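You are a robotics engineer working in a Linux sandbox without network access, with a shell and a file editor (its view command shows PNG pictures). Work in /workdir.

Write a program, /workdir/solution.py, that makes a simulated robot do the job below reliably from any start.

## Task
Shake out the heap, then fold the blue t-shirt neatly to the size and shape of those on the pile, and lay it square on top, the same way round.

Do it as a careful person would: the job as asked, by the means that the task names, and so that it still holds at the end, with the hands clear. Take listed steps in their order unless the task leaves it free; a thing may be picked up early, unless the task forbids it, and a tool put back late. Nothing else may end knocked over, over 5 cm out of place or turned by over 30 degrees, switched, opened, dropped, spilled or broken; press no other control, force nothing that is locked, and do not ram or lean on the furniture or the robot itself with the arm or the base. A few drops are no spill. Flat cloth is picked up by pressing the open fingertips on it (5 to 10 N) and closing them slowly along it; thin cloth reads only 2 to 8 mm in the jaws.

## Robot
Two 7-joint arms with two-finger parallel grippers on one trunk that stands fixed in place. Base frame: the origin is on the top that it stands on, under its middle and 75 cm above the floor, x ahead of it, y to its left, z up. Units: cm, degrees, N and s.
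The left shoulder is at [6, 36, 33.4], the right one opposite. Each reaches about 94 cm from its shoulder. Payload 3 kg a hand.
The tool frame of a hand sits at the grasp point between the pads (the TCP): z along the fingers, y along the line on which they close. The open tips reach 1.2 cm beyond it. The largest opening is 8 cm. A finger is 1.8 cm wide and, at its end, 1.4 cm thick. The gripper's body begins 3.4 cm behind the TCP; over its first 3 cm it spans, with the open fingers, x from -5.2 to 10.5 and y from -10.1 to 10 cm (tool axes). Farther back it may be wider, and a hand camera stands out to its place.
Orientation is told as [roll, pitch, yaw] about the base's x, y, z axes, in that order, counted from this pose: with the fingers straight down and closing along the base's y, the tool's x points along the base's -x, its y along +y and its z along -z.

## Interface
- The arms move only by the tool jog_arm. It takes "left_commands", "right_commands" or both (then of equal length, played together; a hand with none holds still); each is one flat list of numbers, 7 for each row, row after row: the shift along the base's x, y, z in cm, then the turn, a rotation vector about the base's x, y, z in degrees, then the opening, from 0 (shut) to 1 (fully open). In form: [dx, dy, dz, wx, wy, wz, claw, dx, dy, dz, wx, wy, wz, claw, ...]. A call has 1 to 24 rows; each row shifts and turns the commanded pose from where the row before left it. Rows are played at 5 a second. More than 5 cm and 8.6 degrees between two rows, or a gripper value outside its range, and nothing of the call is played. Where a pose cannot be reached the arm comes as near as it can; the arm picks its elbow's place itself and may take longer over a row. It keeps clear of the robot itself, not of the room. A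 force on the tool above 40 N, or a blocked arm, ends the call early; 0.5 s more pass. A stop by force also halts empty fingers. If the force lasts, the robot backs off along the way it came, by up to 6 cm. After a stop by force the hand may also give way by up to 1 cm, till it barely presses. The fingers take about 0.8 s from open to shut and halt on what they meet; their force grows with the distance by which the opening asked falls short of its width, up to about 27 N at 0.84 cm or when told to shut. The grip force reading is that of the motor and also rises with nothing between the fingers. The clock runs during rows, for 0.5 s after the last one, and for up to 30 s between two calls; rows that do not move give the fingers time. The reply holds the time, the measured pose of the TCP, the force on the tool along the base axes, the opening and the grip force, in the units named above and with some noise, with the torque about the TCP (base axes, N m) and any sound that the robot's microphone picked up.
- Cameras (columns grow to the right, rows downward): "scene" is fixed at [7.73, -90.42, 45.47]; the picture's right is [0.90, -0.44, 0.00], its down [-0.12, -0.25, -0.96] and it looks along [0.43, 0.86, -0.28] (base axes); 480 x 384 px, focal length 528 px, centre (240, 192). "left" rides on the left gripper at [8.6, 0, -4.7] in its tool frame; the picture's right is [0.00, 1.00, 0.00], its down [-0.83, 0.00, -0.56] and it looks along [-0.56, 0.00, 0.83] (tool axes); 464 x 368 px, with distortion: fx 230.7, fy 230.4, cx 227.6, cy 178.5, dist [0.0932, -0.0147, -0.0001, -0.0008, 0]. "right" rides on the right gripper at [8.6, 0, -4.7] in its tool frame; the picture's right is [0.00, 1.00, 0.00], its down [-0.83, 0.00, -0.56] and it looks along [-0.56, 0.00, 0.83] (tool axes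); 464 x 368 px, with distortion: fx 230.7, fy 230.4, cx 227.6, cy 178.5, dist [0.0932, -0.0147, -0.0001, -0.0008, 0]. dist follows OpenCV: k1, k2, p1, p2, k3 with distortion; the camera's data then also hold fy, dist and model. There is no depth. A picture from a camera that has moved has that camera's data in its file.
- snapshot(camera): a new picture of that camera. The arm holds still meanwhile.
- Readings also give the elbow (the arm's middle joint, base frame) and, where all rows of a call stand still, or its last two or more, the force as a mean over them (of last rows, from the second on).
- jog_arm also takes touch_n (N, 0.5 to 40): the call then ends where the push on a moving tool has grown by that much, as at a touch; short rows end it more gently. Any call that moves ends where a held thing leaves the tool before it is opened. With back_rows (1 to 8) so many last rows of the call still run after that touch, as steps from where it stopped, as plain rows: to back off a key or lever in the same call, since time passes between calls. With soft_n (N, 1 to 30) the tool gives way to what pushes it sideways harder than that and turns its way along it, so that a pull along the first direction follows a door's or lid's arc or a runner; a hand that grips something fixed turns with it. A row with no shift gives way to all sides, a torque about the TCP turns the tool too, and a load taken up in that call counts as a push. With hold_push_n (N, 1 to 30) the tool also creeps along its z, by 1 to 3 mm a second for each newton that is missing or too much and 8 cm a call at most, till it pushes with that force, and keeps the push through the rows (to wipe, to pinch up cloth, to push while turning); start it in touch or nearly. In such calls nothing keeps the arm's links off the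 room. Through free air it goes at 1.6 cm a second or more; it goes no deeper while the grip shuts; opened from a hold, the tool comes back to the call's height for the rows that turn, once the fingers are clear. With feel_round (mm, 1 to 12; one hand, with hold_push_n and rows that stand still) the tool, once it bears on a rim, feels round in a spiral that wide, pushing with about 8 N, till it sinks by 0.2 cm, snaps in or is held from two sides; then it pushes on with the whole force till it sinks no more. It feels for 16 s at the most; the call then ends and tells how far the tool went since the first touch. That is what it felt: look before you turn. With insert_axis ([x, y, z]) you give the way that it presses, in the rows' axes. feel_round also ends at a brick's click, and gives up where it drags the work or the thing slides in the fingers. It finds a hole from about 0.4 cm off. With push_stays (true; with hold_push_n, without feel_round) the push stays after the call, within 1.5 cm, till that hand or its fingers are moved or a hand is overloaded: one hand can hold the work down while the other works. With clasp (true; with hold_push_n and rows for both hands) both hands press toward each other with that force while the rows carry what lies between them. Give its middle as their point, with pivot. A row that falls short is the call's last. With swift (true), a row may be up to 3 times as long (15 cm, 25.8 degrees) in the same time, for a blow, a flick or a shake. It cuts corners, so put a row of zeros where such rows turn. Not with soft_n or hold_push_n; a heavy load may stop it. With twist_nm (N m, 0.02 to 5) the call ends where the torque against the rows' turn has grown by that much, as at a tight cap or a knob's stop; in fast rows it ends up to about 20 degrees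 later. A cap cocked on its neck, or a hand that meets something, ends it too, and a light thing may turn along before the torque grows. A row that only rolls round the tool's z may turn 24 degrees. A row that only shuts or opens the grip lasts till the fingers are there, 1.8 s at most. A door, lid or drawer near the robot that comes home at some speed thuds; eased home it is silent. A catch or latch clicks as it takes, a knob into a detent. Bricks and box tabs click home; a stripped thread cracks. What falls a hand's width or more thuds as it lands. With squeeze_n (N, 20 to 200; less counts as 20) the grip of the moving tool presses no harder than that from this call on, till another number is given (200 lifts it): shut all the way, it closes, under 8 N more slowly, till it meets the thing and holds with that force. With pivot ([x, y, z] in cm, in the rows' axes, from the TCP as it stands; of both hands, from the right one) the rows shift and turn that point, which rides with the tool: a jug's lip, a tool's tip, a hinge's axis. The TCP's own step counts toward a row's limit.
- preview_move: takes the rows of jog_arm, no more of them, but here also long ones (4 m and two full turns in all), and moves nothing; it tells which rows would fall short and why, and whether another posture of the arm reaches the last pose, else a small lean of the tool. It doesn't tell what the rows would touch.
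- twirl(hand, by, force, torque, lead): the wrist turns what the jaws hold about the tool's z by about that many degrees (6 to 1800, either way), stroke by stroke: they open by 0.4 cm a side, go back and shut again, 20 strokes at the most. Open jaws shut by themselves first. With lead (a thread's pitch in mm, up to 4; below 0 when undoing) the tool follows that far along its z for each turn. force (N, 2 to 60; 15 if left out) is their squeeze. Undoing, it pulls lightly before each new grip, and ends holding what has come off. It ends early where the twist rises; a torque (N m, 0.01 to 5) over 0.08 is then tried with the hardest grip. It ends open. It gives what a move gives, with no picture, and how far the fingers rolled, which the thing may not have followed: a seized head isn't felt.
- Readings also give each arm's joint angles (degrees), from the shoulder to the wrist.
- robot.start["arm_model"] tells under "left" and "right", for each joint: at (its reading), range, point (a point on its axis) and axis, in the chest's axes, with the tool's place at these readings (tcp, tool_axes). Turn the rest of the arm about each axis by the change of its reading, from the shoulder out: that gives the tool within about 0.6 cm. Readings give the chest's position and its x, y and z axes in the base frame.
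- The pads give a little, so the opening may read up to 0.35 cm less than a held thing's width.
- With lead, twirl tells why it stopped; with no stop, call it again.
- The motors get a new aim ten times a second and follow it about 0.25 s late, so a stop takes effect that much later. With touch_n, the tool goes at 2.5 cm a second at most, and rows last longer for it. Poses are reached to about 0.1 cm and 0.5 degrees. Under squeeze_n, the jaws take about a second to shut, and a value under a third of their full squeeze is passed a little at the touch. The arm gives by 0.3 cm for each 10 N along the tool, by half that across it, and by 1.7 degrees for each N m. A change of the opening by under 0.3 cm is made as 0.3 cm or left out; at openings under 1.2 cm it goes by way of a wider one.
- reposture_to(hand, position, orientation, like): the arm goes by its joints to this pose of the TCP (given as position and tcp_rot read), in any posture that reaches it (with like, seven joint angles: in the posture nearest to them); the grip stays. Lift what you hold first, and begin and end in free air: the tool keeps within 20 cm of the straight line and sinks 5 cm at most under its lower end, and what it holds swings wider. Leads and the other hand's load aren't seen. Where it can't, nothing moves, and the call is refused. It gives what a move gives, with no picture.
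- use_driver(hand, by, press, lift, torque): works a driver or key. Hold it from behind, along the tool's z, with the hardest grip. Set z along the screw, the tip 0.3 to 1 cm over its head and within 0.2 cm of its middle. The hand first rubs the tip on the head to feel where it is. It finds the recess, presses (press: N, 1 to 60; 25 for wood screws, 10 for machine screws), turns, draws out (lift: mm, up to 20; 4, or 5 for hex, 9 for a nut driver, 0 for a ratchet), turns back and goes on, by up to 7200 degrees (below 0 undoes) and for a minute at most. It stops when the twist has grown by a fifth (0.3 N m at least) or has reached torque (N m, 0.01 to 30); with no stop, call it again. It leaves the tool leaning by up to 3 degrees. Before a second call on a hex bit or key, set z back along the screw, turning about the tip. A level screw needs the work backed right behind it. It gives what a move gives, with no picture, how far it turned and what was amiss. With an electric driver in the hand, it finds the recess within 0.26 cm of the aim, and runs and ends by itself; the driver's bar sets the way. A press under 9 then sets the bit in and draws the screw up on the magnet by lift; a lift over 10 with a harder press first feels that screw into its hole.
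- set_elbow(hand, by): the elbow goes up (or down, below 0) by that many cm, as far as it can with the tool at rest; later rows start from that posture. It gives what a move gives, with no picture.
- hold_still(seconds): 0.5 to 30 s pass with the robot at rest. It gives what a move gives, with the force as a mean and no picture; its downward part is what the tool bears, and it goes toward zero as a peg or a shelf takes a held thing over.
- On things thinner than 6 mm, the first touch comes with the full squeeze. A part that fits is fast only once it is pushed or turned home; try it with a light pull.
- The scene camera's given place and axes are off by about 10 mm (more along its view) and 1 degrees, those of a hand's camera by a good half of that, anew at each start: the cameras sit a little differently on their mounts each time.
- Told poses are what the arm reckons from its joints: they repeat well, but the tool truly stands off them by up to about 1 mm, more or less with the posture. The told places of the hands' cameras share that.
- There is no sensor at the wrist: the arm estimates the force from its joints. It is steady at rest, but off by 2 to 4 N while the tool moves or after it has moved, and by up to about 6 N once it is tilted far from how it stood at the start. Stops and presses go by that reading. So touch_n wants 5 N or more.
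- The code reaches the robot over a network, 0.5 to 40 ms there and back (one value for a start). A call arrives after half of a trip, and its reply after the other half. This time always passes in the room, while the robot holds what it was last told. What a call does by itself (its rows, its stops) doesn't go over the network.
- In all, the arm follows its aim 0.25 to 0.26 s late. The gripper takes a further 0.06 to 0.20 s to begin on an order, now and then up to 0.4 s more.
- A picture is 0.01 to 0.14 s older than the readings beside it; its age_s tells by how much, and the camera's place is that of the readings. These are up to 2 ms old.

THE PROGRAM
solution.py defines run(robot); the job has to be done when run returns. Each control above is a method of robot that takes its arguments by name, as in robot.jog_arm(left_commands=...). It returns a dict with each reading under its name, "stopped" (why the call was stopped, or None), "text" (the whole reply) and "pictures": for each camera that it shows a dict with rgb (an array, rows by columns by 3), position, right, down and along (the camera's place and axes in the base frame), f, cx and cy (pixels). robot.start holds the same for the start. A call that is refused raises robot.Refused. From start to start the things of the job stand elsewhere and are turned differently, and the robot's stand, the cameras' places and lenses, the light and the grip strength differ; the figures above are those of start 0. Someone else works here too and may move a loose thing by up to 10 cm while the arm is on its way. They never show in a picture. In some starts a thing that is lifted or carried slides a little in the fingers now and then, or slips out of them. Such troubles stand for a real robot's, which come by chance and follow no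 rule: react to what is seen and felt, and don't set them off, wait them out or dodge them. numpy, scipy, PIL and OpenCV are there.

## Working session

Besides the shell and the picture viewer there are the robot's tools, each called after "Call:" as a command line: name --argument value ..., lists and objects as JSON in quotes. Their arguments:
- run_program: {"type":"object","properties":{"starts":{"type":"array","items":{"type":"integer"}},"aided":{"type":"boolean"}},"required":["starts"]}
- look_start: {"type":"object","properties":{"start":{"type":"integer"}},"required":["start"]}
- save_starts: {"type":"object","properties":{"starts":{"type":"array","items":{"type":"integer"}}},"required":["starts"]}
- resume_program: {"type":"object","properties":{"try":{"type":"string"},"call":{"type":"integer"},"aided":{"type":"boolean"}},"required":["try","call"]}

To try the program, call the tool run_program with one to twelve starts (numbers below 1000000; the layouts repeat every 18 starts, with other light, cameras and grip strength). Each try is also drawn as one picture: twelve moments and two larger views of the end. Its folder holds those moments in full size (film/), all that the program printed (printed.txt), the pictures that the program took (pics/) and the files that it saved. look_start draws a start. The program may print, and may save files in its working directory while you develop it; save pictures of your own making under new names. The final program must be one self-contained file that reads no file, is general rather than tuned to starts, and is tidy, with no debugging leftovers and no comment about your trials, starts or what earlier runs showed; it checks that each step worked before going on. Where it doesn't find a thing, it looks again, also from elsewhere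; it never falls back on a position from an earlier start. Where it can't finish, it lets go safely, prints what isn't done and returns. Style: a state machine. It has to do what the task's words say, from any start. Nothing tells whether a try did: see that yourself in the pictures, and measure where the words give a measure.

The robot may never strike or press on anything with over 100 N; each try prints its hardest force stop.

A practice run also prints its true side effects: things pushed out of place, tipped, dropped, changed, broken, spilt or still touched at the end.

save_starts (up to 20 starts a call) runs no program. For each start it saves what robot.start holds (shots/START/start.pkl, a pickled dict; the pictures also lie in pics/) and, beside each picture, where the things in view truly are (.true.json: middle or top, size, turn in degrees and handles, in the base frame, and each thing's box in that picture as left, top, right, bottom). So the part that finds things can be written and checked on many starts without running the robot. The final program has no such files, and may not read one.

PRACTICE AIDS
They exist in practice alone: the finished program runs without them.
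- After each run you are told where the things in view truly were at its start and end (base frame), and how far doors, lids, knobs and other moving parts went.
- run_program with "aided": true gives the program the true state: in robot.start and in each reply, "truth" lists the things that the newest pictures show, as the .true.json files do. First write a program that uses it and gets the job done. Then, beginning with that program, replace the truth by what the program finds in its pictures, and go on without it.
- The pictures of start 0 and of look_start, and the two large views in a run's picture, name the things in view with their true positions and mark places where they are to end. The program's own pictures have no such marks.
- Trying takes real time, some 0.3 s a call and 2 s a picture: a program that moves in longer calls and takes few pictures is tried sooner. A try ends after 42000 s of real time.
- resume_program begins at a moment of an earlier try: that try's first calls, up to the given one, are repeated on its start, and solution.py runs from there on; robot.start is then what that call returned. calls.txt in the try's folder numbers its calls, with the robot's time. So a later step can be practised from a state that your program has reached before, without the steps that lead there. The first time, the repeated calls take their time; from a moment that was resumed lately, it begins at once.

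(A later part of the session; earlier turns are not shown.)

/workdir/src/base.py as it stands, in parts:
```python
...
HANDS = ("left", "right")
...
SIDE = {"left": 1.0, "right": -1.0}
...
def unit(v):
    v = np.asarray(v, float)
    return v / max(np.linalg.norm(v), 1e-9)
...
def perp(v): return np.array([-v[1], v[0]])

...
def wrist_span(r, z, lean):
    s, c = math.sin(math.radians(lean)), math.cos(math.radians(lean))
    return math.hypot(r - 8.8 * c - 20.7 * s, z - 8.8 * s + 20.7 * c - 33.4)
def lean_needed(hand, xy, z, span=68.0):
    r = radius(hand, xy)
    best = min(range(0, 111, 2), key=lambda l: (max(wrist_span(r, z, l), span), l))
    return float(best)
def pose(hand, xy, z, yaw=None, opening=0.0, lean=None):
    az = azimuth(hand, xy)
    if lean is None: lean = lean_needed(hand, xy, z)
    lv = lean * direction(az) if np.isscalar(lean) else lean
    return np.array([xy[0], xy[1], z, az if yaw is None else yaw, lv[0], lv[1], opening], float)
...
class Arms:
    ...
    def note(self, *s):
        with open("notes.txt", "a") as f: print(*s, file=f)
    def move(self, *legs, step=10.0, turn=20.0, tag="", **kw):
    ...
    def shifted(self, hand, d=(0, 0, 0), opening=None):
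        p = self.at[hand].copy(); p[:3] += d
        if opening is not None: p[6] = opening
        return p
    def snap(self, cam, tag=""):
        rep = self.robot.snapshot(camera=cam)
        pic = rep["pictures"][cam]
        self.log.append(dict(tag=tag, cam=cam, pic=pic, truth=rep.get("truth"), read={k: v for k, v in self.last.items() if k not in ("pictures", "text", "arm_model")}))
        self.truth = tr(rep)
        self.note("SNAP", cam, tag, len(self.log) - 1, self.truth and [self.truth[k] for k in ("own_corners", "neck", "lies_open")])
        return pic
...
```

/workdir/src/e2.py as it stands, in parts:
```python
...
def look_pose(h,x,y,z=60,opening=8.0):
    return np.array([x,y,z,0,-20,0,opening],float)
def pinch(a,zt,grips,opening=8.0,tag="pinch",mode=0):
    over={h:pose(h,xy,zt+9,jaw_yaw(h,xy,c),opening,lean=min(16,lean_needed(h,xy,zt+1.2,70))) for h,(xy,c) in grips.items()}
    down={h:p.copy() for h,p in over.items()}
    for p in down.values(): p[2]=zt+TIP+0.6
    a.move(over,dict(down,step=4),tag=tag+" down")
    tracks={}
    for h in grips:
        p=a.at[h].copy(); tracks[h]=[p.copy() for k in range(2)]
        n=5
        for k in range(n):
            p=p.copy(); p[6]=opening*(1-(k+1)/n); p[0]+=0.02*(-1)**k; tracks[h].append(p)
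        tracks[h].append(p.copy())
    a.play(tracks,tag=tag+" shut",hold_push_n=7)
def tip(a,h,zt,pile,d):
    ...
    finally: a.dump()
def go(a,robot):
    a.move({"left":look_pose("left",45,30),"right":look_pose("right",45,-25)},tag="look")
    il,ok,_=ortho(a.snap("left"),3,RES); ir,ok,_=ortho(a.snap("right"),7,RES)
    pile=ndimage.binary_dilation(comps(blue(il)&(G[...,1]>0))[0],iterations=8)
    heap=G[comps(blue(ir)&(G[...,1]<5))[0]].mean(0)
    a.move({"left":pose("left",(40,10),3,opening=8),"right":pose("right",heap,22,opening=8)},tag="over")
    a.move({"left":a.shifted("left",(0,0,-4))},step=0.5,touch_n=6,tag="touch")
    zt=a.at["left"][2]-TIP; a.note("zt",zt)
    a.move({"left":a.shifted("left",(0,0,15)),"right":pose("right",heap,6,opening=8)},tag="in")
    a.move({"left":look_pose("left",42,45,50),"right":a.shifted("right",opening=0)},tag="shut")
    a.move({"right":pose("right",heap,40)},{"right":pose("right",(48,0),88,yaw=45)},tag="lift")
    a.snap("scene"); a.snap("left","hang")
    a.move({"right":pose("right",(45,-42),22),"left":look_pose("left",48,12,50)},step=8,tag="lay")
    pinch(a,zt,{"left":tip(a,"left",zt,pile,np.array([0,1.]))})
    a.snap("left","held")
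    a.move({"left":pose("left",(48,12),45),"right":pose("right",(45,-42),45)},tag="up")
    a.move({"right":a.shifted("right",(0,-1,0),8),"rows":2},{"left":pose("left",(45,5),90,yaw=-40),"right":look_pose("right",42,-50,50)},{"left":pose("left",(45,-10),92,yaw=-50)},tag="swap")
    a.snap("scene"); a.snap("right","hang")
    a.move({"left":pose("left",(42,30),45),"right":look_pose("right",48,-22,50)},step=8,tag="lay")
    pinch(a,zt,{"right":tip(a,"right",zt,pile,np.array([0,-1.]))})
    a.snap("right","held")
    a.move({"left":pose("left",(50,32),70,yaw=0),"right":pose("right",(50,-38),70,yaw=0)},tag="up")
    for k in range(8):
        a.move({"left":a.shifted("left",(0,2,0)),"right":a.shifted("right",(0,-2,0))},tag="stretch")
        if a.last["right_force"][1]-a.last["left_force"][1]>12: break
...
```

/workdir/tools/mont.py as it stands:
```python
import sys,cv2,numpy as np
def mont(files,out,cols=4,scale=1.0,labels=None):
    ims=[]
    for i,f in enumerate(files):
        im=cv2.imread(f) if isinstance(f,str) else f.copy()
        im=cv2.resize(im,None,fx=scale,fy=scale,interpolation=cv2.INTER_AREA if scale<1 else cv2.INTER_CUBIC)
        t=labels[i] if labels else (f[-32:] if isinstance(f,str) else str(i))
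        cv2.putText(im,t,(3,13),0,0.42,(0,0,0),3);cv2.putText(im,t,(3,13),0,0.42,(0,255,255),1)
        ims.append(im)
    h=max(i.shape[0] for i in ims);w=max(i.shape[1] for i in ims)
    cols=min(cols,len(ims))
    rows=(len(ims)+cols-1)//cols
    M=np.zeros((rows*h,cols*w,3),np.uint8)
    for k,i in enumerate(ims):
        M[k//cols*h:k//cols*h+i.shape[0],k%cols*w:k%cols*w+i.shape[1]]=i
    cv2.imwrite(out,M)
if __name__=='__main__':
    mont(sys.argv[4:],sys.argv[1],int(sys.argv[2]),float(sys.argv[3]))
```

```bash
cd /workdir; cat > tools/show.py <<'E'
import sys,glob; sys.path[:0]=['/workdir/src','/workdir/tools']
from base import *
from mont import mont
def load(d): return pickle.load(open(f'/workdir/runs/{d}/log.pkl','rb'))
if __name__=='__main__':
    # show.py run starts tags cols scale [cams]
    run,starts,tags,cols,sc=sys.argv[1:6]; cams=sys.argv[6].split(',') if len(sys.argv)>6 else ['left','right','scene']
    ims=[];lab=[]
    ds=sorted([d.split('/')[-1] for d in glob.glob(f'/workdir/runs/{run}_*')],key=lambda d:(len(d),d)) if starts=='all' else [glob.glob(f'/workdir/runs/{run}_*start{s}')[0].split('/')[-1] for s in starts.split(',')]
    for d in ds:
        for i,l in enumerate(load(d)):
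            if 'pic' in l and l['cam'] in cams and (tags=='all' or l['tag'] in tags.split(',') or str(i) in tags.split(',')):
                ims.append(np.ascontiguousarray(l['pic']['rgb'][...,::-1])); lab.append(f"{d.split('start')[-1]} #{i} {l['cam'][0]} {l['tag']}")
    mont(ims,'/workdir/view/a.png',int(cols),float(sc),lab)
E
python3 tools/show.py 008 5,10,14,0 tip,held,stretched,end 7 0.6; for s in 1 3 4 5 7 8 10 13 14 15 16; do echo == $s; grep -E "pinch shut|STOP|^up" runs/008_start$s/notes.txt | grep -v ^touch| sed -E 's/q=\[[^]]*\]//g; s/; the commanded.*//; s/err=[^ ]* //g; s/real=[0-9]* //' | cut -c1-190; done
```

```text
== 1
pinch shut n=8 dt=3.2 t=18.5 l[44,-27,10,-72,-2,0] F=[1,0,-1] o=0.00/29 
up n=6S dt=2.4 t=20.9 l[48,12,45,-30,0,0] F=[1,0,-1] o=0.00/29  r[45,-42,45,-9,0,0] F=[0,0,-1] o=0.99/33 
pinch shut n=8 dt=0.9 t=31.3 r[88,-61,9,-80,15,-5] F=[1,0,1] o=8.00/0 
up n=8S dt=4.2 t=35.5 l[50,32,70,0,0,0] F=[1,-1,0] o=0.00/28  r[50,-38,70,0,0,0] F=[1,0,0] o=0.00/28 
== 3
pinch shut n=8 dt=3.3 t=20.8 l[44,-27,9,-93,-1,0] F=[-1,1,-1] o=0.00/24 
up n=6S dt=2.6 t=23.4 l[48,12,45,-30,0,0] F=[0,1,-1] o=0.00/24  r[45,-42,45,-9,0,0] F=[1,0,-1] o=1.04/28 
pinch shut n=8 dt=2.3 t=33.9 r[48,-47,0,-97,0,0] F=[1,-1,1] o=0.00/24 
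up n=8S dt=3.0 t=36.9 l[50,32,70,0,0,0] F=[0,1,-2] o=0.00/24  r[50,-38,70,0,0,0] F=[1,0,-1] o=0.00/24 
== 4
pinch down n=8S dt=3.7 t=18.5 l[41,-29,7,-97,-1,1] F=[1,2,-2] o=7.99/0  STOP stopped in row 8 (left hand): the arm was blocked
pinch shut n=8 dt=3.1 t=21.6 l[41,-29,5,-97,-1,1] F=[0,0,0] o=0.00/17 
up n=6S dt=2.3 t=23.9 l[48,12,45,-29,0,-1] F=[1,0,0] o=0.00/17  r[45,-42,45,-9,0,0] F=[1,1,-2] o=1.09/18 
pinch shut n=8 dt=8.5 t=41.0 r[46,-53,-3,-90,0,0] F=[0,0,4] o=0.44/22 
up n=8S dt=3.0 t=44.0 l[50,32,70,0,0,0] F=[1,-1,-1] o=0.00/16  r[50,-38,70,0,1,0] F=[-1,0,-2] o=0.37/21 
== 5
pinch shut n=8 dt=3.9 t=22.3 l[48,-21,1,-96,0,0] F=[1,-1,7] o=0.62/17 
up n=6S dt=1.7 t=24.0 l[48,12,45,-30,0,0] F=[-1,-6,0] o=0.64/18  r[45,-42,45,-9,0,0] F=[0,3,-1] o=0.98/20 
pinch shut n=8 dt=8.9 t=40.8 r[38,4,1,80,0,0] F=[-2,0,7] o=0.66/9 
up n=9S dt=2.6 t=43.4 l[50,32,70,0,0,0] F=[-1,-4,0] o=0.62/17  r[50,-38,70,0,0,0] F=[0,5,-1] o=0.67/11 
== 7
pinch shut n=8 dt=8.6 t=25.8 l[40,-22,1,-64,0,0] F=[-1,-1,7] o=0.78/9 
up n=6S dt=1.7 t=27.5 l[48,11,45,-30,0,0] F=[-2,-21,-2] o=0.82/12  r[45,-41,45,-9,0,1] F=[3,19,0] o=0.88/39 
pinch shut n=8 dt=4.8 t=39.9 r[44,12,1,86,0,0] F=[1,0,7] o=1.19/33 
up n=9S dt=2.5 t=42.4 l[50,31,70,-1,0,-1] F=[0,-28,-1] o=0.51/39  r[50,-37,70,2,0,1] F=[0,28,-1] o=1.39/39 
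stretch n=1 dt=0.9 t=43.3 l[50,31,70,-3,-1,-2] F=[0,-26,0] o=0.48/39  r[50,-37,70,5,0,2] F=[0,26,-1] o=1.43/36  STOP stopped in row 1 (left hand): the force on the tool passed its limit at 4
== 8
pinch shut n=8 dt=8.3 t=27.3 l[41,-21,1,-78,0,0] F=[0,0,7] o=0.76/12 
up n=6S dt=1.8 t=29.1 l[48,12,45,-30,0,0] F=[-3,-7,-1] o=0.79/14  r[45,-42,45,-9,0,0] F=[1,8,-2] o=0.94/37 
pinch shut n=8 dt=4.5 t=40.4 r[42,13,1,101,0,0] F=[-2,0,8] o=0.76/39 
up n=9S dt=3.0 t=43.4 l[50,31,70,-1,0,0] F=[0,-17,-3] o=0.29/16  r[50,-37,70,2,0,0] F=[-1,17,-2] o=0.90/42 
== 10
pinch shut n=8 dt=8.8 t=28.1 l[46,-21,2,-86,0,0] F=[-2,0,7] o=0.86/15 
up n=6S dt=1.7 t=29.8 l[48,12,45,-30,0,0] F=[0,-4,0] o=0.73/10  r[45,-42,45,-9,0,0] F=[1,4,-2] o=0.92/32 
pinch shut n=8 dt=4.5 t=42.6 r[42,2,1,103,0,0] F=[1,0,7] o=0.42/37 
up n=8S dt=2.4 t=45.0 l[50,32,70,0,0,0] F=[0,-4,-1] o=0.71/10  r[50,-38,70,0,0,0] F=[2,5,-2] o=0.42/38 
== 13
pinch shut n=8 dt=3.2 t=20.7 l[43,-27,10,-82,-2,0] F=[-2,1,1] o=0.00/31 
up n=6S dt=2.5 t=23.2 l[48,12,45,-30,0,0] F=[0,1,0] o=0.00/30  r[45,-42,45,-9,0,0] F=[0,1,0] o=1.12/38 
pinch shut n=8 dt=2.3 t=34.1 r[41,-55,0,-90,0,0] F=[1,1,0] o=0.00/30 
up n=8S dt=3.1 t=37.2 l[50,32,70,0,0,0] F=[0,0,0] o=0.00/30  r[50,-38,70,0,0,0] F=[0,0,2] o=0.00/30 
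== 14
pinch shut n=8 dt=8.5 t=25.4 l[43,-22,1,-84,0,0] F=[0,1,7] o=0.81/14 
up n=6S dt=1.8 t=27.2 l[48,12,44,-30,0,0] F=[-1,-6,-3] o=0.78/13  r[45,-42,45,-9,0,0] F=[0,6,-2] o=0.89/35 
pinch shut n=8 dt=4.1 t=38.0 r[46,6,1,75,0,0] F=[1,-2,7] o=0.37/36 
up n=9S dt=2.5 t=40.5 l[50,32,70,0,0,0] F=[0,-5,-4] o=0.78/12  r[50,-38,70,0,0,0] F=[-1,6,-3] o=0.41/36 
== 15
pinch shut n=8 dt=8.9 t=26.1 l[43,-26,1,-96,0,-1] F=[0,0,7] o=0.67/5 
up n=6S dt=1.8 t=27.9 l[48,12,45,-30,-1,0] F=[2,0,0] o=0.00/21  r[45,-42,45,-9,0,0] F=[0,0,-2] o=1.10/23  STOP stopped in row 6 (left hand): the held thing left the tool
pinch shut n=8 dt=2.3 t=38.5 r[49,-57,1,-77,0,0] F=[-1,0,4] o=0.00/19 
up n=8S dt=3.0 t=41.5 l[50,32,70,0,0,0] F=[0,0,1] o=0.00/20  r[50,-38,70,0,0,0] F=[-1,-1,0] o=0.00/20 
== 16
pinch shut n=8 dt=3.7 t=21.3 l[43,-23,1,-83,0,-1] F=[-2,2,8] o=0.76/34 
up n=6S dt=2.4 t=23.7 l[47,11,44,-32,0,-1] F=[-2,-32,-2] o=1.01/37  r[45,-41,45,-10,0,1] F=[5,33,-1] o=1.09/37 
pinch shut n=8 dt=3.7 t=36.3 r[44,12,1,98,0,0] F=[1,0,6] o=0.34/37 
up n=9S dt=2.6 t=38.9 l[50,31,70,-2,0,0] F=[-1,-32,-1] o=1.09/37  r[50,-37,70,2,0,1] F=[0,32,-1] o=0.76/37 
```

View /workdir/view/a.png

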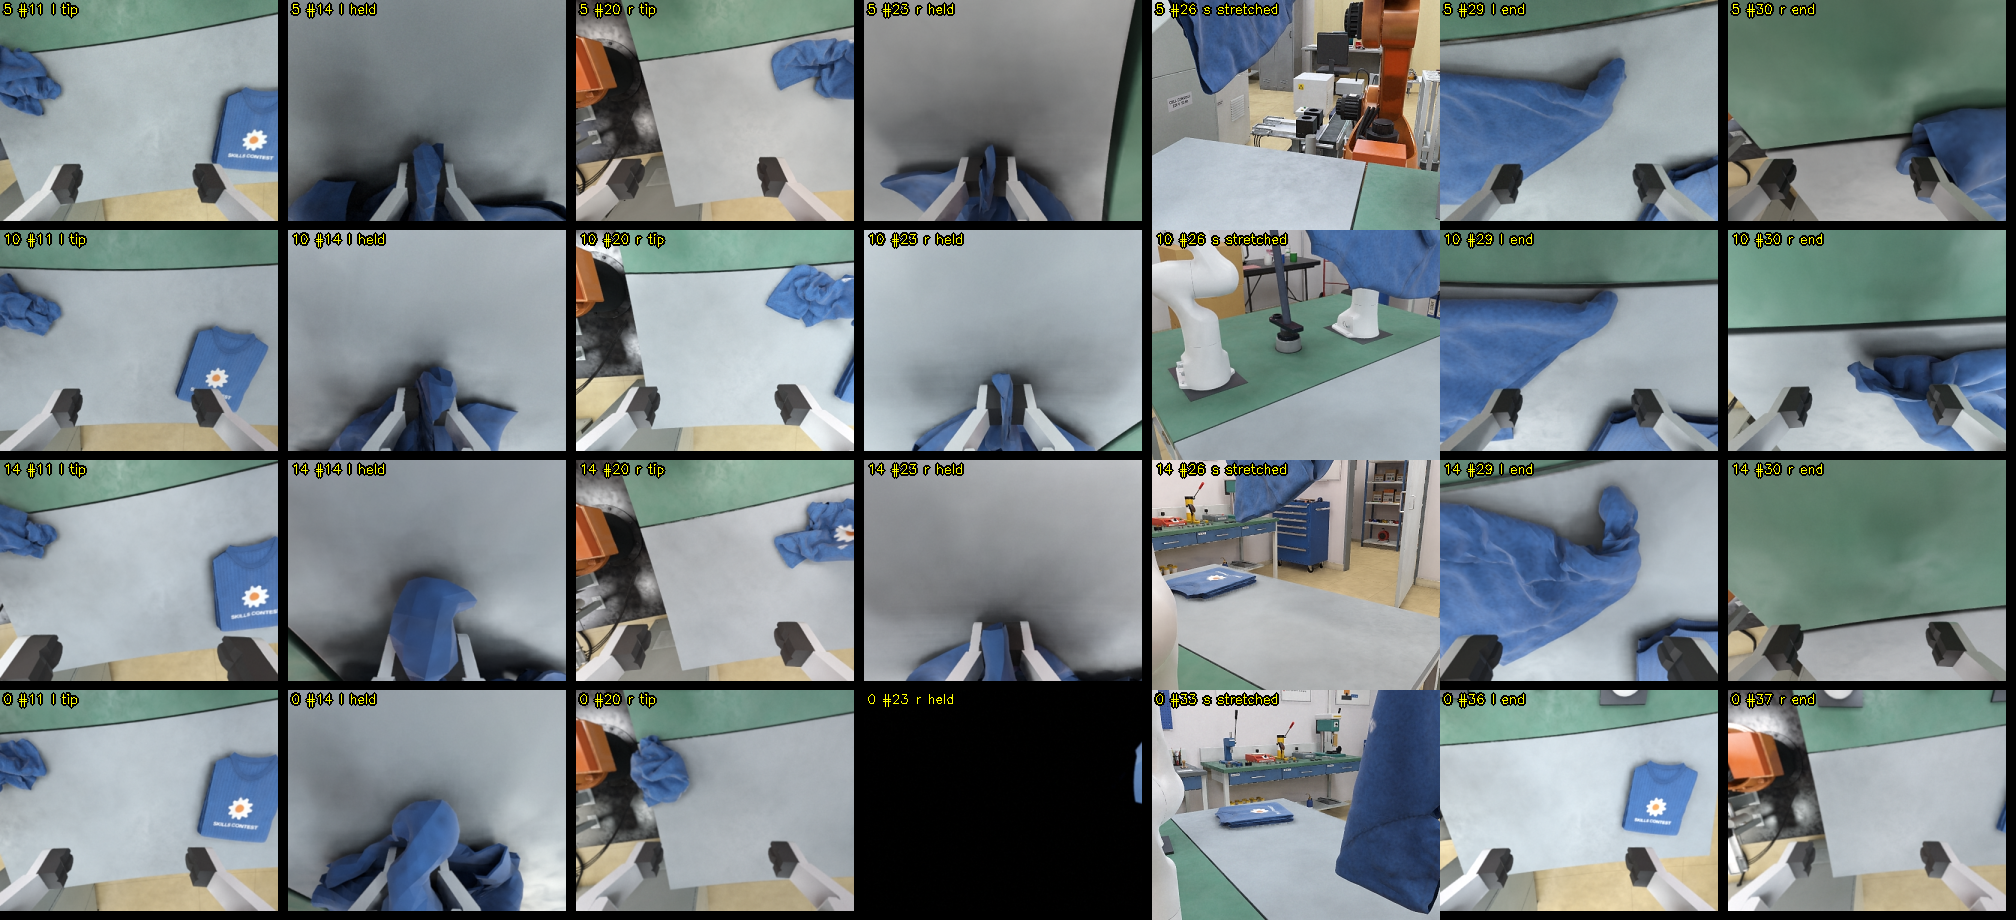

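```bash
cd /workdir; for s in 5 10 8; do echo == $s; grep -E "^(stretch|fling|look)" runs/008_start$s/notes.txt | tail -n+2| cut -c1-330; done; python3 - <<'E'
import pickle
for s,tag in((10,'look'),(1,'pinch down'),(10,'pinch shut'),(5,'pinch shut')):
    L=pickle.load(open(f'runs/008_start{s}/log.pkl','rb'))
    l=[l for l in L if l['tag']==tag][-1 if tag=='look' else 0]
    print(s,tag,[x for x in l['read']['text'].split('\n') if not x.startswith(('left_','right_','chest','time'))])
E
for s in 5 7 8 10 14 16; do grep -A2 "^swap" runs/008_start$s/notes.txt | grep hang; done; cat runs/008_start10/calls.txt | tr '\n' ';'; python3 tools/mont.py view/a.png 3 1.3 runs/008_start10/film/11* runs/008_start5/film/11* runs/008_start14/film/11*
```

```text
== 5
stretch n=1 dt=0.7 t=44.1 real=14 l[50,34,70,0,0,0] err=0.1/0 F=[0,-9,0] o=0.66/18 q=[10,-6,-6,68,-1,118,3] r[50,-40,70,0,0,1] err=0.2/0 F=[-2,8,-1] o=0.75/12 q=[-10,-6,4,68,1,118,-6]
fling n=14S dt=3.8 t=47.9 real=82 l[33,33,3,0,0,0] err=0.2/0 F=[0,-6,3] o=0.62/17 q=[4,12,9,174,22,-5,-8] r[33,-39,3,0,0,0] err=0.3/0 F=[1,5,1] o=0.69/11 q=[2,12,-17,173,-33,-6,18]
look n=9S dt=5.5 t=53.4 real=83 l[35,30,13,0,-3,0] err=50.1/17 F=[0,-1,0] o=8.00/0 q=[129,49,-100,167,67,56,-33] r[33,-39,6,0,0,0] err=57.4/20 F=[0,-1,-1] o=8.00/0 q=[-39,4,21,174,-40,3,22]
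== 10
stretch n=1 dt=0.7 t=45.7 real=13 l[50,34,70,0,0,0] err=0.1/0 F=[0,-6,-1] o=0.73/11 q=[15,-6,-11,68,-1,118,3] r[50,-40,70,1,0,0] err=0.2/0 F=[0,7,-2] o=0.44/37 q=[-21,-6,14,69,2,117,-7]
fling n=14S dt=4.0 t=49.7 real=59 l[33,33,3,0,0,0] err=0.1/0 F=[1,-4,2] o=0.71/10 q=[0,12,16,173,33,-7,-17] r[33,-39,3,0,0,0] err=0.2/0 F=[1,3,-2] o=0.42/37 q=[0,13,-20,171,-52,-5,33]
look n=10S dt=6.0 t=55.7 real=58 l[35,31,12,0,-3,0] err=51.7/17 F=[-1,1,0] o=8.00/0 q=[127,48,-97,168,70,53,-35] r[33,-39,5,-1,-1,0] err=57.5/19 F=[0,1,-1] o=8.00/0 q=[-39,5,21,174,-39,4,22]
== 8
stretch n=1 dt=1.2 t=44.6 real=26 l[50,33,70,-2,0,-1] err=0.5/1 F=[1,-32,-1] o=0.22/42 q=[11,-6,-6,69,0,117,3] r[50,-39,70,2,0,0] err=0.5/1 F=[-1,31,0] o=1.04/41 q=[-21,-7,14,70,2,117,-8]
fling n=14S dt=3.8 t=48.4 real=93 l[33,32,3,1,0,1] err=0.7/1 F=[0,-26,-1] o=0.22/41 q=[16,12,-15,173,-24,-6,26] r[33,-38,3,-1,0,0] err=0.6/1 F=[-1,27,0] o=1.01/41 q=[2,12,-14,174,-25,-6,14]
look n=9S dt=3.0 t=51.4 real=41 l[33,32,6,2,-1,0] err=58.4/19 F=[-1,1,-1] o=7.99/0 q=[-27,4,24,174,-33,4,32] r[33,-39,5,-2,0,0] err=57.5/20 F=[-1,-1,0] o=7.96/0 q=[-37,5,19,174,-39,3,24]
10 look ['right hand out of reach, approached as far as the arm can: row 4 (row 4: joint 4 at its end (1 is at the shoulder); short by 6.9 cm and 2.0 degrees)', "left joints allow a turn about the tool's z of: [200.0, -90.0]", "right joints allow a turn about the tool's z of: [90.0, -20.0]"]
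1 pinch down ['left hand out of reach, approached as far as the arm can: row 6 (row 6: the arm would meet the other arm; short by 4.8 cm and 7.0 degrees)', "left joints allow a turn about the tool's z of: [220.0, -20.0]"]
10 pinch shut ["left joints allow a turn about the tool's z of: [210.0, -170.0]"]
5 pinch shut ["left joints allow a turn about the tool's z of: [190.0, -180.0]"]
SNAP right hang 18 [[[47.0, -7.0, 58.9], [45.4, -9.5, 89.8], [54.6, -8.7, 48.0], [40.8, -16.9, 26.7]], [43.5, -13.0, 33.3], 0.09]
SNAP right hang 18 [[[47.5, -6.2, 86.0], [53.3, -15.9, 66.8], [48.7, -9.5, 26.4], [50.4, -18.6, 38.4]], [40.7, -14.6, 28.6], 0.07]
SNAP right hang 18 [[[44.3, -5.7, 79.0], [45.3, -5.2, 80.9], [55.2, -21.4, 37.9], [56.0, -17.7, 36.2]], [36.3, -21.7, 34.6], 0.08]
SNAP right hang 18 [[[58.0, -19.9, 60.5], [45.6, -10.1, 89.5], [41.9, -6.7, 47.4], [48.8, -19.0, 27.6]], [54.2, -12.3, 34.5], 0.09]
SNAP right hang 18 [[[51.5, -21.7, 63.8], [44.1, -10.9, 88.8], [46.8, -7.6, 47.2], [51.1, -21.3, 30.4]], [34.9, -15.3, 35.6], 0.08]
SNAP right hang 18 [[[47.9, -6.8, 81.2], [46.7, -9.1, 85.5], [59.5, -4.4, 41.1], [51.7, -10.3, 42.4]], [48.3, -13.3, 36.8], 0.07]
1 1.6 s jog_arm;2 1.7 s snapshot;3 1.7 s snapshot;4 3.7 s jog_arm;5 5.4 s jog_arm;6 7.1 s jog_arm;7 10.4 s jog_arm;8 13.0 s jog_arm;9 13.0 s snapshot;10 13.0 s snapshot;11 16.4 s jog_arm;12 16.4 s snapshot;13 19.3 s jog_arm;14 28.1 s jog_arm;15 28.1 s snapshot;16 29.8 s jog_arm;17 32.2 s jog_arm;18 32.2 s snapshot;19 32.2 s snapshot;20 35.2 s jog_arm;21 35.2 s snapshot;22 38.1 s jog_arm;23 42.6 s jog_arm;24 42.7 s snapshot;25 45.0 s jog_arm;26 45.7 s jog_arm;27 45.7 s snapshot;28 49.7 s jog_arm;29 55.7 s jog_arm;30 55.7 s snapshot;31 55.7 s snapshot;
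```

View /workdir/view/a.png

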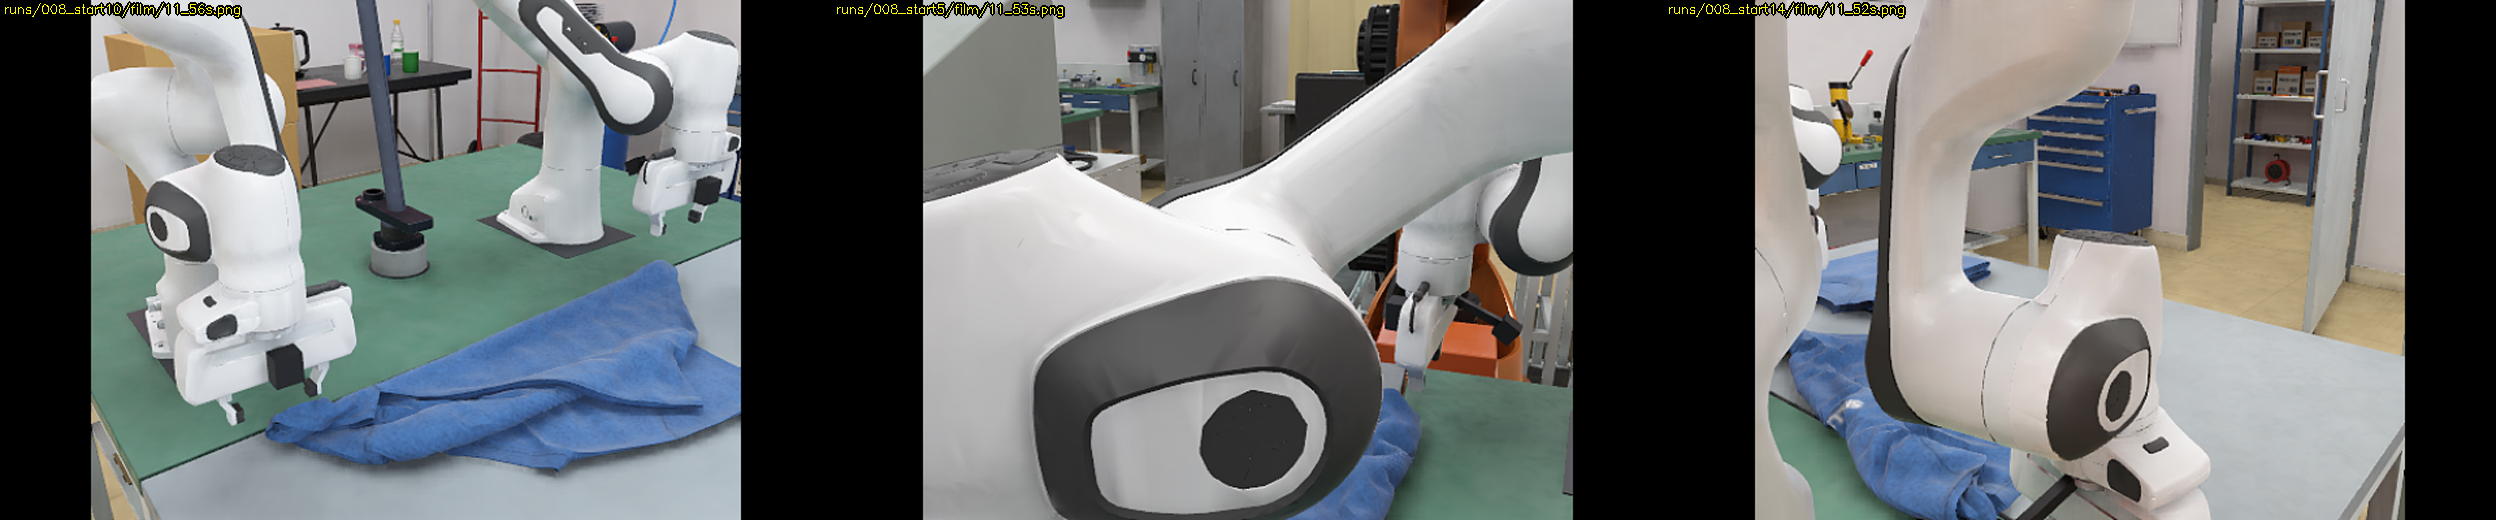

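```bash
cd /workdir; python3 - <<'E'
s=open('src/e2.py').read()
head=s[:s.index('def go(')]
head=head.replace('''        p=a.at[h].copy(); tracks[h]=[p.copy() for k in range(2)]
        n=5
''','''        p=a.at[h].copy(); tracks[h]=[p.copy() for k in range(2)]
        n=mode
''').replace("; p[0]+=0.02*(-1)**k","").replace("        tracks[h].append(p.copy())\n","").replace("mode=0","mode=1")
head+='''
def stretch(a,limit,force=3.0,inc=1.0):
    u=unit(a.at["left"][:3]-a.at["right"][:3])
    for k in range(12):
        d=np.linalg.norm(a.at["left"][:3]-a.at["right"][:3])
        T=(np.array(a.last["right_force"])-a.last["left_force"])@u/2
        a.note("span %.1f T %.1f"%(d,T))
        if T>force or d>limit: break
        a.move({"left":a.shifted("left",u*inc),"right":a.shifted("right",-u*inc)},tag="stretch")
    return d
'''
open('src/lib1.py','w').write(head)
open('src/e3.py','w').write('''
def go(a,robot):
    zt=0.0
    a.move({"right":a.shifted("right",(0,0,0),8)},{"right":pose("right",(42,-39),12,0,8),"left":pose("left",(40,30),3,0,0)},{"right":look_pose("right",48,-10)},tag="look")
    a.snap("right","diag"); c=np.array(a.truth["own_corners"])
    h=c[0,:2]; inw=unit(np.array(a.truth["centre"][:2])-h)
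    a.move({"right":np.array([h[0]+2,h[1]-5,25,0,-20,0,8.])},tag="close"); a.snap("right","close")
    pinch(a,zt,{"right":(h+inw*1.5,perp(inw))},opening=5)
    a.snap("right","held")
    a.move({"left":pose("left",(50,22),30,0),"right":pose("right",(55,-12),30,0)},{"left":pose("left",(55,12),72,0),"right":pose("right",(55,-24),72,0)},tag="up")
    d=stretch(a,52)-1
    both=lambda x,z,**k:dict({"left":pose("left",(x,-6+d/2),z,yaw=0),"right":pose("right",(x,-6-d/2),z,yaw=0)},**k)
    a.snap("scene","hang")
    a.move(both(40,72),both(80,55,step=14),both(38,6,step=8),both(35,3),tag="fling")
    a.move({h:a.shifted(h,(0,0,0),5) for h in HANDS},{h:a.shifted(h,(4,0,10),5) for h in HANDS},{"left":look_pose("left",55,15),"right":look_pose("right",55,-20)},tag="look")
    a.snap("left","end"); a.snap("right","end"); a.snap("scene","end")
''')
E
cat src/base.py src/lib1.py src/e3.py > solution.py; python3 tools/mock.py 10; grep zt runs/008_start10/notes.txt
cat > tools/n.sh <<'E'
#!/bin/bash
sed -E 's/ q=\[[^]]*\]//g; s/; the commanded.*//; s/err=0\.[0-3]\/[01] //g; s/, /,/g' /workdir/runs/$1/notes.txt | cut -c1-${2:-200}
E
chmod +x tools/n.sh
```

```text
zt -0.010000000000000009
```

Call:
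resume_program --try "008_start10" --call 28 --aided true

```text
start 10: the program ran to its end; ended at 72 s after 16 calls; force stops 0; side effects: none; picture: runs/009_start10/film.png
truly, at the start (base frame, cm): blue t-shirt middle [46.4, -23.6, 5.3], its own corners (two of the hem, then the upper outer ends) [[54.8, -27.4, 0.1], [52.2, -25.6, 0.1], [55.1, -18.6, 2.5], [54.0, -19.3, 0.0]], the middle of its top edge [43.4, -22.7, 8.7], 10% lying open
truly, at the end (base frame, cm): blue t-shirt middle [47.2, -14.0, 1.3], its own corners (two of the hem, then the upper outer ends) [[35.6, -24.5, 4.9], [39.1, 16.3, 0.1], [42.9, -22.8, 4.0], [75.8, -21.3, 0.4]], the middle of its top edge [52.4, -34.9, 0.7], 39% lying open
```

```bash
cd /workdir; ls runs | tail -1; tools/n.sh $(ls runs | tail -1); python3 tools/show.py 009 all all 4 1
```

```text
009_start10
look n=9S dt=4.5 t=54.2 real=53 l[40,30,3,0,0,0] F=[1,2,0] o=0.69/9 r[48,-10,60,-1,-20,0] F=[-1,2,0] o=8.00/0
SNAP right diag 1 [[[59.2,6.4,1.4],[37.3,30.4,1.4],[63.0,15.8,0.0],[37.6,-27.5,1.5]],[50.1,-18.2,0.1],0.42]
close n=4S dt=1.5 t=55.7 real=17 r[61,1,25,0,-20,0] F=[-1,0,-1] o=8.00/0
SNAP right close 3 [[[59.2,6.4,1.4],[37.3,30.4,1.4],[63.0,15.8,0.0],[37.6,-27.5,1.5]],[50.1,-18.2,0.1],0.42]
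pinch down n=4S dt=1.4 t=57.1 real=16 r[58,6,2,14,0,0] F=[0,0,-1] o=5.00/0
pinch shut n=3 dt=2.1 t=59.2 real=25 r[58,6,1,14,0,0] err=0.4/0 F=[-1,1,8] o=0.55/27
SNAP right held 6 [[[59.0,6.3,2.5],[37.4,30.4,1.4],[63.9,13.4,0.1],[37.6,-27.5,1.5]],[50.4,-17.5,0.1],0.41]
up n=9S dt=2.7 t=61.9 real=26 l[55,12,72,0,18,-9] F=[0,0,1] o=0.69/9 r[55,-24,72,0,13,3] err=0.5/0 F=[2,1,-2] o=0.55/26
span 36.0 T 0.6
stretch n=1 dt=0.7 t=62.6 real=10 l[55,13,72,0,18,-9] F=[0,-2,0] o=0.69/10 r[55,-25,72,0,13,3] F=[2,1,-3] o=0.55/27
span 38.0 T 1.6
stretch n=1 dt=0.8 t=63.4 real=10 l[55,14,72,0,18,-9] F=[-1,-5,0] o=0.73/10 r[55,-26,72,0,13,3] F=[2,2,-2] o=0.57/27
span 40.0 T 3.7
SNAP scene hang 10 [[[55.7,-26.1,72.9],[53.1,14.0,69.7],[60.6,-22.6,63.1],[46.1,-24.8,18.4]],[59.6,-29.4,45.9],0.11]
fling n=16S dt=4.1 t=67.5 real=57 l[35,14,3,0,0,0] F=[1,-2,2] o=0.71/10 r[35,-25,3,0,0,0] F=[2,3,0] o=0.55/27
look n=8S dt=4.3 t=71.8 real=33 l[55,15,60,0,-20,0] F=[0,1,0] o=8.00/0 r[55,-20,60,0,-20,0] F=[0,0,0] o=8.00/0
SNAP left end 13 [[[35.6,-24.5,4.9],[39.1,16.3,0.1],[42.9,-22.8,4.0],[75.8,-21.3,0.4]],[52.4,-34.9,0.7],0.39]
SNAP right end 14 [[[35.6,-24.5,4.9],[39.1,16.3,0.1],[42.9,-22.8,4.0],[75.8,-21.3,0.4]],[52.4,-34.9,0.7],0.39]
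SNAP scene end 15 [[[35.6,-24.5,4.9],[39.1,16.3,0.1],[42.9,-22.8,4.0],[75.8,-21.3,0.4]],[52.4,-34.9,0.7],0.39]
```

View /workdir/view/a.png

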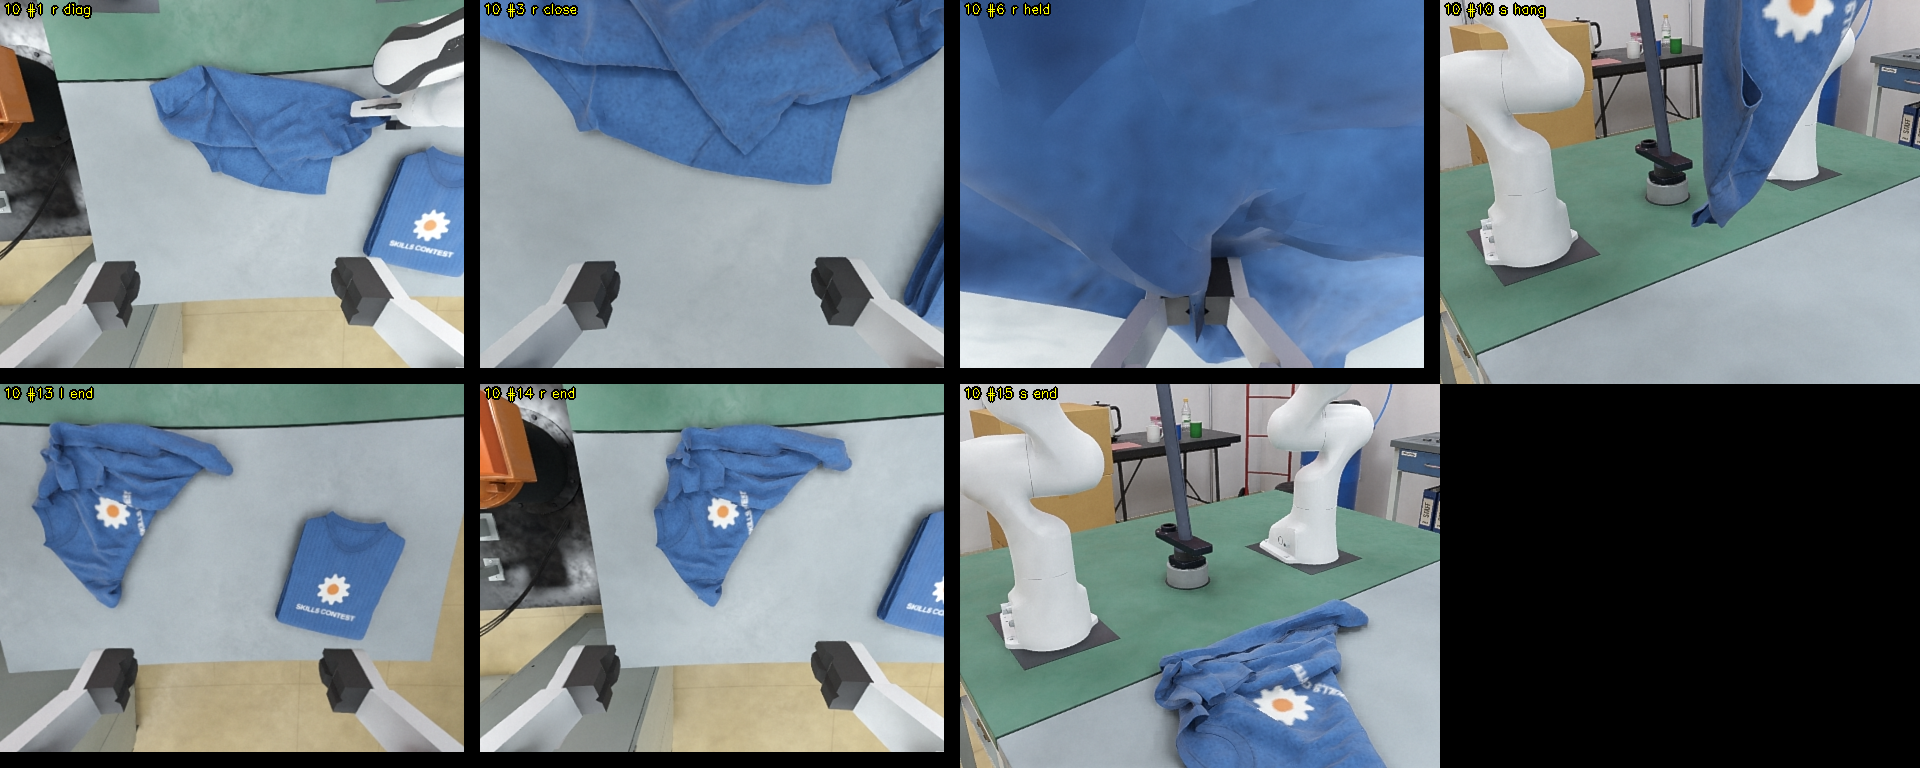

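```bash
cd /workdir; python3 - <<'E'
s=open('src/base.py').read()
s=s.replace('''    best = min(range(0, 111, 2), key=lambda l: (max(wrist_span(r, z, l), span), l))
    return float(best)
''','''    if wrist_span(r, z, 0) < 26 or r < 30:
        return float(next((l for l in range(0, -40, -2) if wrist_span(r, z, l) >= 26), -40))
    best = min(range(0, 111, 2), key=lambda l: (max(wrist_span(r, z, l), span), l))
    return float(best)
''')
open('src/base.py','w').write(s)
open('src/e3.py','w').write('''
def fling(a,d,yc,zt,yaws,top=68,x1=26):
    both=lambda x,z,**k:dict({h:pose(h,(x,yc+SIDE[h]*d/2),z+zt,yaw=yaws[h]) for h in HANDS},**k)
    a.move(both(48,top),both(82,top-12,step=14),both(82,top-20),both(54,top-44,step=8),both(40,10,step=7),both(x1+4,4,step=7),both(x1,2.5,step=4),tag="fling")
    a.move({h:a.shifted(h,(0,0,0),4) for h in HANDS},{h:a.shifted(h,(1,0,7),4) for h in HANDS},{"left":look_pose("left",55,15,52),"right":look_pose("right",55,-20,52)},tag="look")
    a.snap("left","end"); a.snap("right","end")
def go(a,robot):
    zt=0.0
    a.move({"left":a.shifted("left",(0,0,0),8)},{"left":pose("left",(42,30),12,0,8)},tag="free")
    a.snap("scene","diag"); c=np.array(a.truth["own_corners"])
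    h=c[2,:2]; inw=unit([-1,-1])
    pinch(a,zt,{"left":(h+inw*2,perp(inw))},opening=5)
    yaws={"left":-90 if a.at["left"][3]<0 else 90,"right":90}
    up=lambda d,z:{h:pose(h,(52,-6+SIDE[h]*d/2),z,yaws[h]) for h in HANDS}
    a.move(up(50,30),up(58,66),tag="up")
    d=stretch(a,80,2.5,1.5)-2
    a.snap("scene","hang")
    fling(a,d,-6,zt,yaws,60,34)
    c=np.array(a.truth["own_corners"])[:2,:2]; c=c[np.argsort(-c[:,1])]; m=np.array(a.truth["centre"][:2])
    pinch(a,zt,{h:(p+unit(m-p)*2.5,np.array([1.,0])) for h,p in zip(HANDS,c)},opening=4)
    yaws={h:90*np.sign(a.at[h][3]) for h in HANDS}
    a.move(up(32,30),up(35,68),tag="up")
    d=stretch(a,50,2.5,1)-1
    a.snap("scene","hang")
    fling(a,d,-6,zt,yaws)
''')
E
cat src/base.py src/lib1.py src/e3.py > solution.py; python3 tools/mock.py 10
```

```text
(no output)
```

Call:
resume_program --try "008_start10" --call 28 --aided true

```text
start 10: the program ran to its end; ended at 97 s after 29 calls; force stops 0; side effects: none; picture: runs/010_start10/film.png
truly, at the start (base frame, cm): blue t-shirt middle [46.4, -23.6, 5.3], its own corners (two of the hem, then the upper outer ends) [[54.8, -27.4, 0.1], [52.2, -25.6, 0.1], [55.1, -18.6, 2.5], [54.0, -19.3, 0.0]], the middle of its top edge [43.4, -22.7, 8.7], 10% lying open
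truly, at the end (base frame, cm): blue t-shirt middle [41.2, -4.1, 0.7], its own corners (two of the hem, then the upper outer ends) [[46.2, -29.2, 2.1], [51.2, 14.3, 3.5], [52.5, 22.3, 0.9], [50.4, -32.2, 1.7]], the middle of its top edge [63.9, -3.3, 0.1], 53% lying open
```

```bash
cd /workdir; tools/n.sh $(ls runs | tail -1) | grep -v ^stretch; python3 tools/show.py 010 all hang,end 3 1.3
```

```text
free n=3S dt=3.1 t=52.8 real=39 l[42,30,12,0,0,0] F=[-1,1,1] o=8.00/0
SNAP scene diag 1 [[[58.9,2.2,1.5],[38.0,28.3,0.1],[61.6,12.6,0.0],[31.5,-38.9,3.2]],[52.4,-23.5,0.1],0.42]
pinch down n=5S dt=1.7 t=54.5 real=21 l[60,11,2,45,0,0] F=[0,0,1] o=4.96/0
pinch shut n=3 dt=2.7 t=57.2 real=37 l[60,11,1,45,0,0] err=0.5/0 F=[0,2,7] o=0.36/37
up n=9S dt=3.8 t=61.0 real=54 l[52,23,66,90,0,0] F=[0,0,-1] o=0.36/37 r[52,-35,66,90,0,0] F=[0,1,-2] o=0.40/36
span 58.1 T 0.6
span 61.0 T 1.4
span 64.0 T 1.6
span 67.0 T 1.1
span 70.0 T 3.1
SNAP scene hang 9 [[[50.9,-30.9,17.6],[53.1,15.4,14.2],[52.0,30.8,64.8],[52.0,-42.5,66.0]],[54.1,-5.9,53.6],0.11]
fling n=16S dt=4.3 t=69.8 real=59 l[34,28,3,90,-12,4] F=[0,1,0] o=0.36/37 r[34,-40,3,90,-14,2] F=[-1,0,-1] o=0.40/38
look n=8S dt=3.7 t=73.5 real=19 l[55,15,52,0,-20,0] F=[0,2,1] o=8.00/0 r[55,-20,52,0,-20,0] F=[-1,1,0] o=8.00/0
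SNAP left end 12 [[[55.6,-32.1,0.1],[54.5,15.3,0.7],[33.5,28.3,0.9],[32.7,-40.8,0.6]],[45.4,-6.5,0.5],0.54]
SNAP right end 13 [[[55.6,-32.1,0.1],[54.5,15.3,0.7],[33.5,28.3,0.9],[32.7,-40.8,0.6]],[45.4,-6.5,0.5],0.54]
pinch down n=7S dt=2.8 t=76.3 real=12 l[54,13,2,-90,0,0] F=[0,1,2] o=3.95/0 r[55,-30,2,90,0,0] F=[2,2,0] o=4.01/0
pinch shut n=3 dt=5.9 t=82.2 real=84 l[54,13,2,-90,0,0] F=[0,0,7] o=0.27/6 r[55,-30,2,90,0,0] F=[0,0,6] o=0.34/36
up n=7S dt=2.3 t=84.5 real=25 l[52,12,68,-90,7,-4] err=0.4/0 F=[0,0,0] o=0.27/6 r[52,-23,68,90,0,0] err=0.4/0 F=[0,1,-1] o=0.32/37
span 35.0 T 0.6
span 37.0 T 1.4
span 38.9 T 1.0
span 41.0 T 1.6
span 43.0 T 1.2
span 45.0 T 1.6
span 46.9 T 2.0
span 48.8 T 3.7
SNAP scene hang 24 [[[56.5,-28.7,43.7],[56.1,13.9,40.4],[53.9,18.7,37.6],[52.4,-27.2,35.2]],[52.0,-3.4,25.7],0.11]
fling n=17S dt=4.0 t=93.7 real=44 l[26,18,3,-90,-13,12] F=[1,-1,0] o=0.25/5 r[26,-30,2,90,-33,-10] F=[-1,1,1] o=0.32/37
look n=8S dt=3.3 t=97.0 real=20 l[55,15,52,0,-20,0] F=[-1,1,0] o=7.96/0 r[55,-20,52,0,-20,0] F=[0,1,0] o=8.00/0
SNAP left end 27 [[[46.2,-29.2,2.1],[51.2,14.3,3.5],[52.5,22.3,0.9],[50.4,-32.2,1.7]],[63.9,-3.3,0.1],0.53]
SNAP right end 28 [[[46.2,-29.2,2.1],[51.2,14.3,3.5],[52.5,22.3,0.9],[50.4,-32.2,1.7]],[63.9,-3.3,0.1],0.53]
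```

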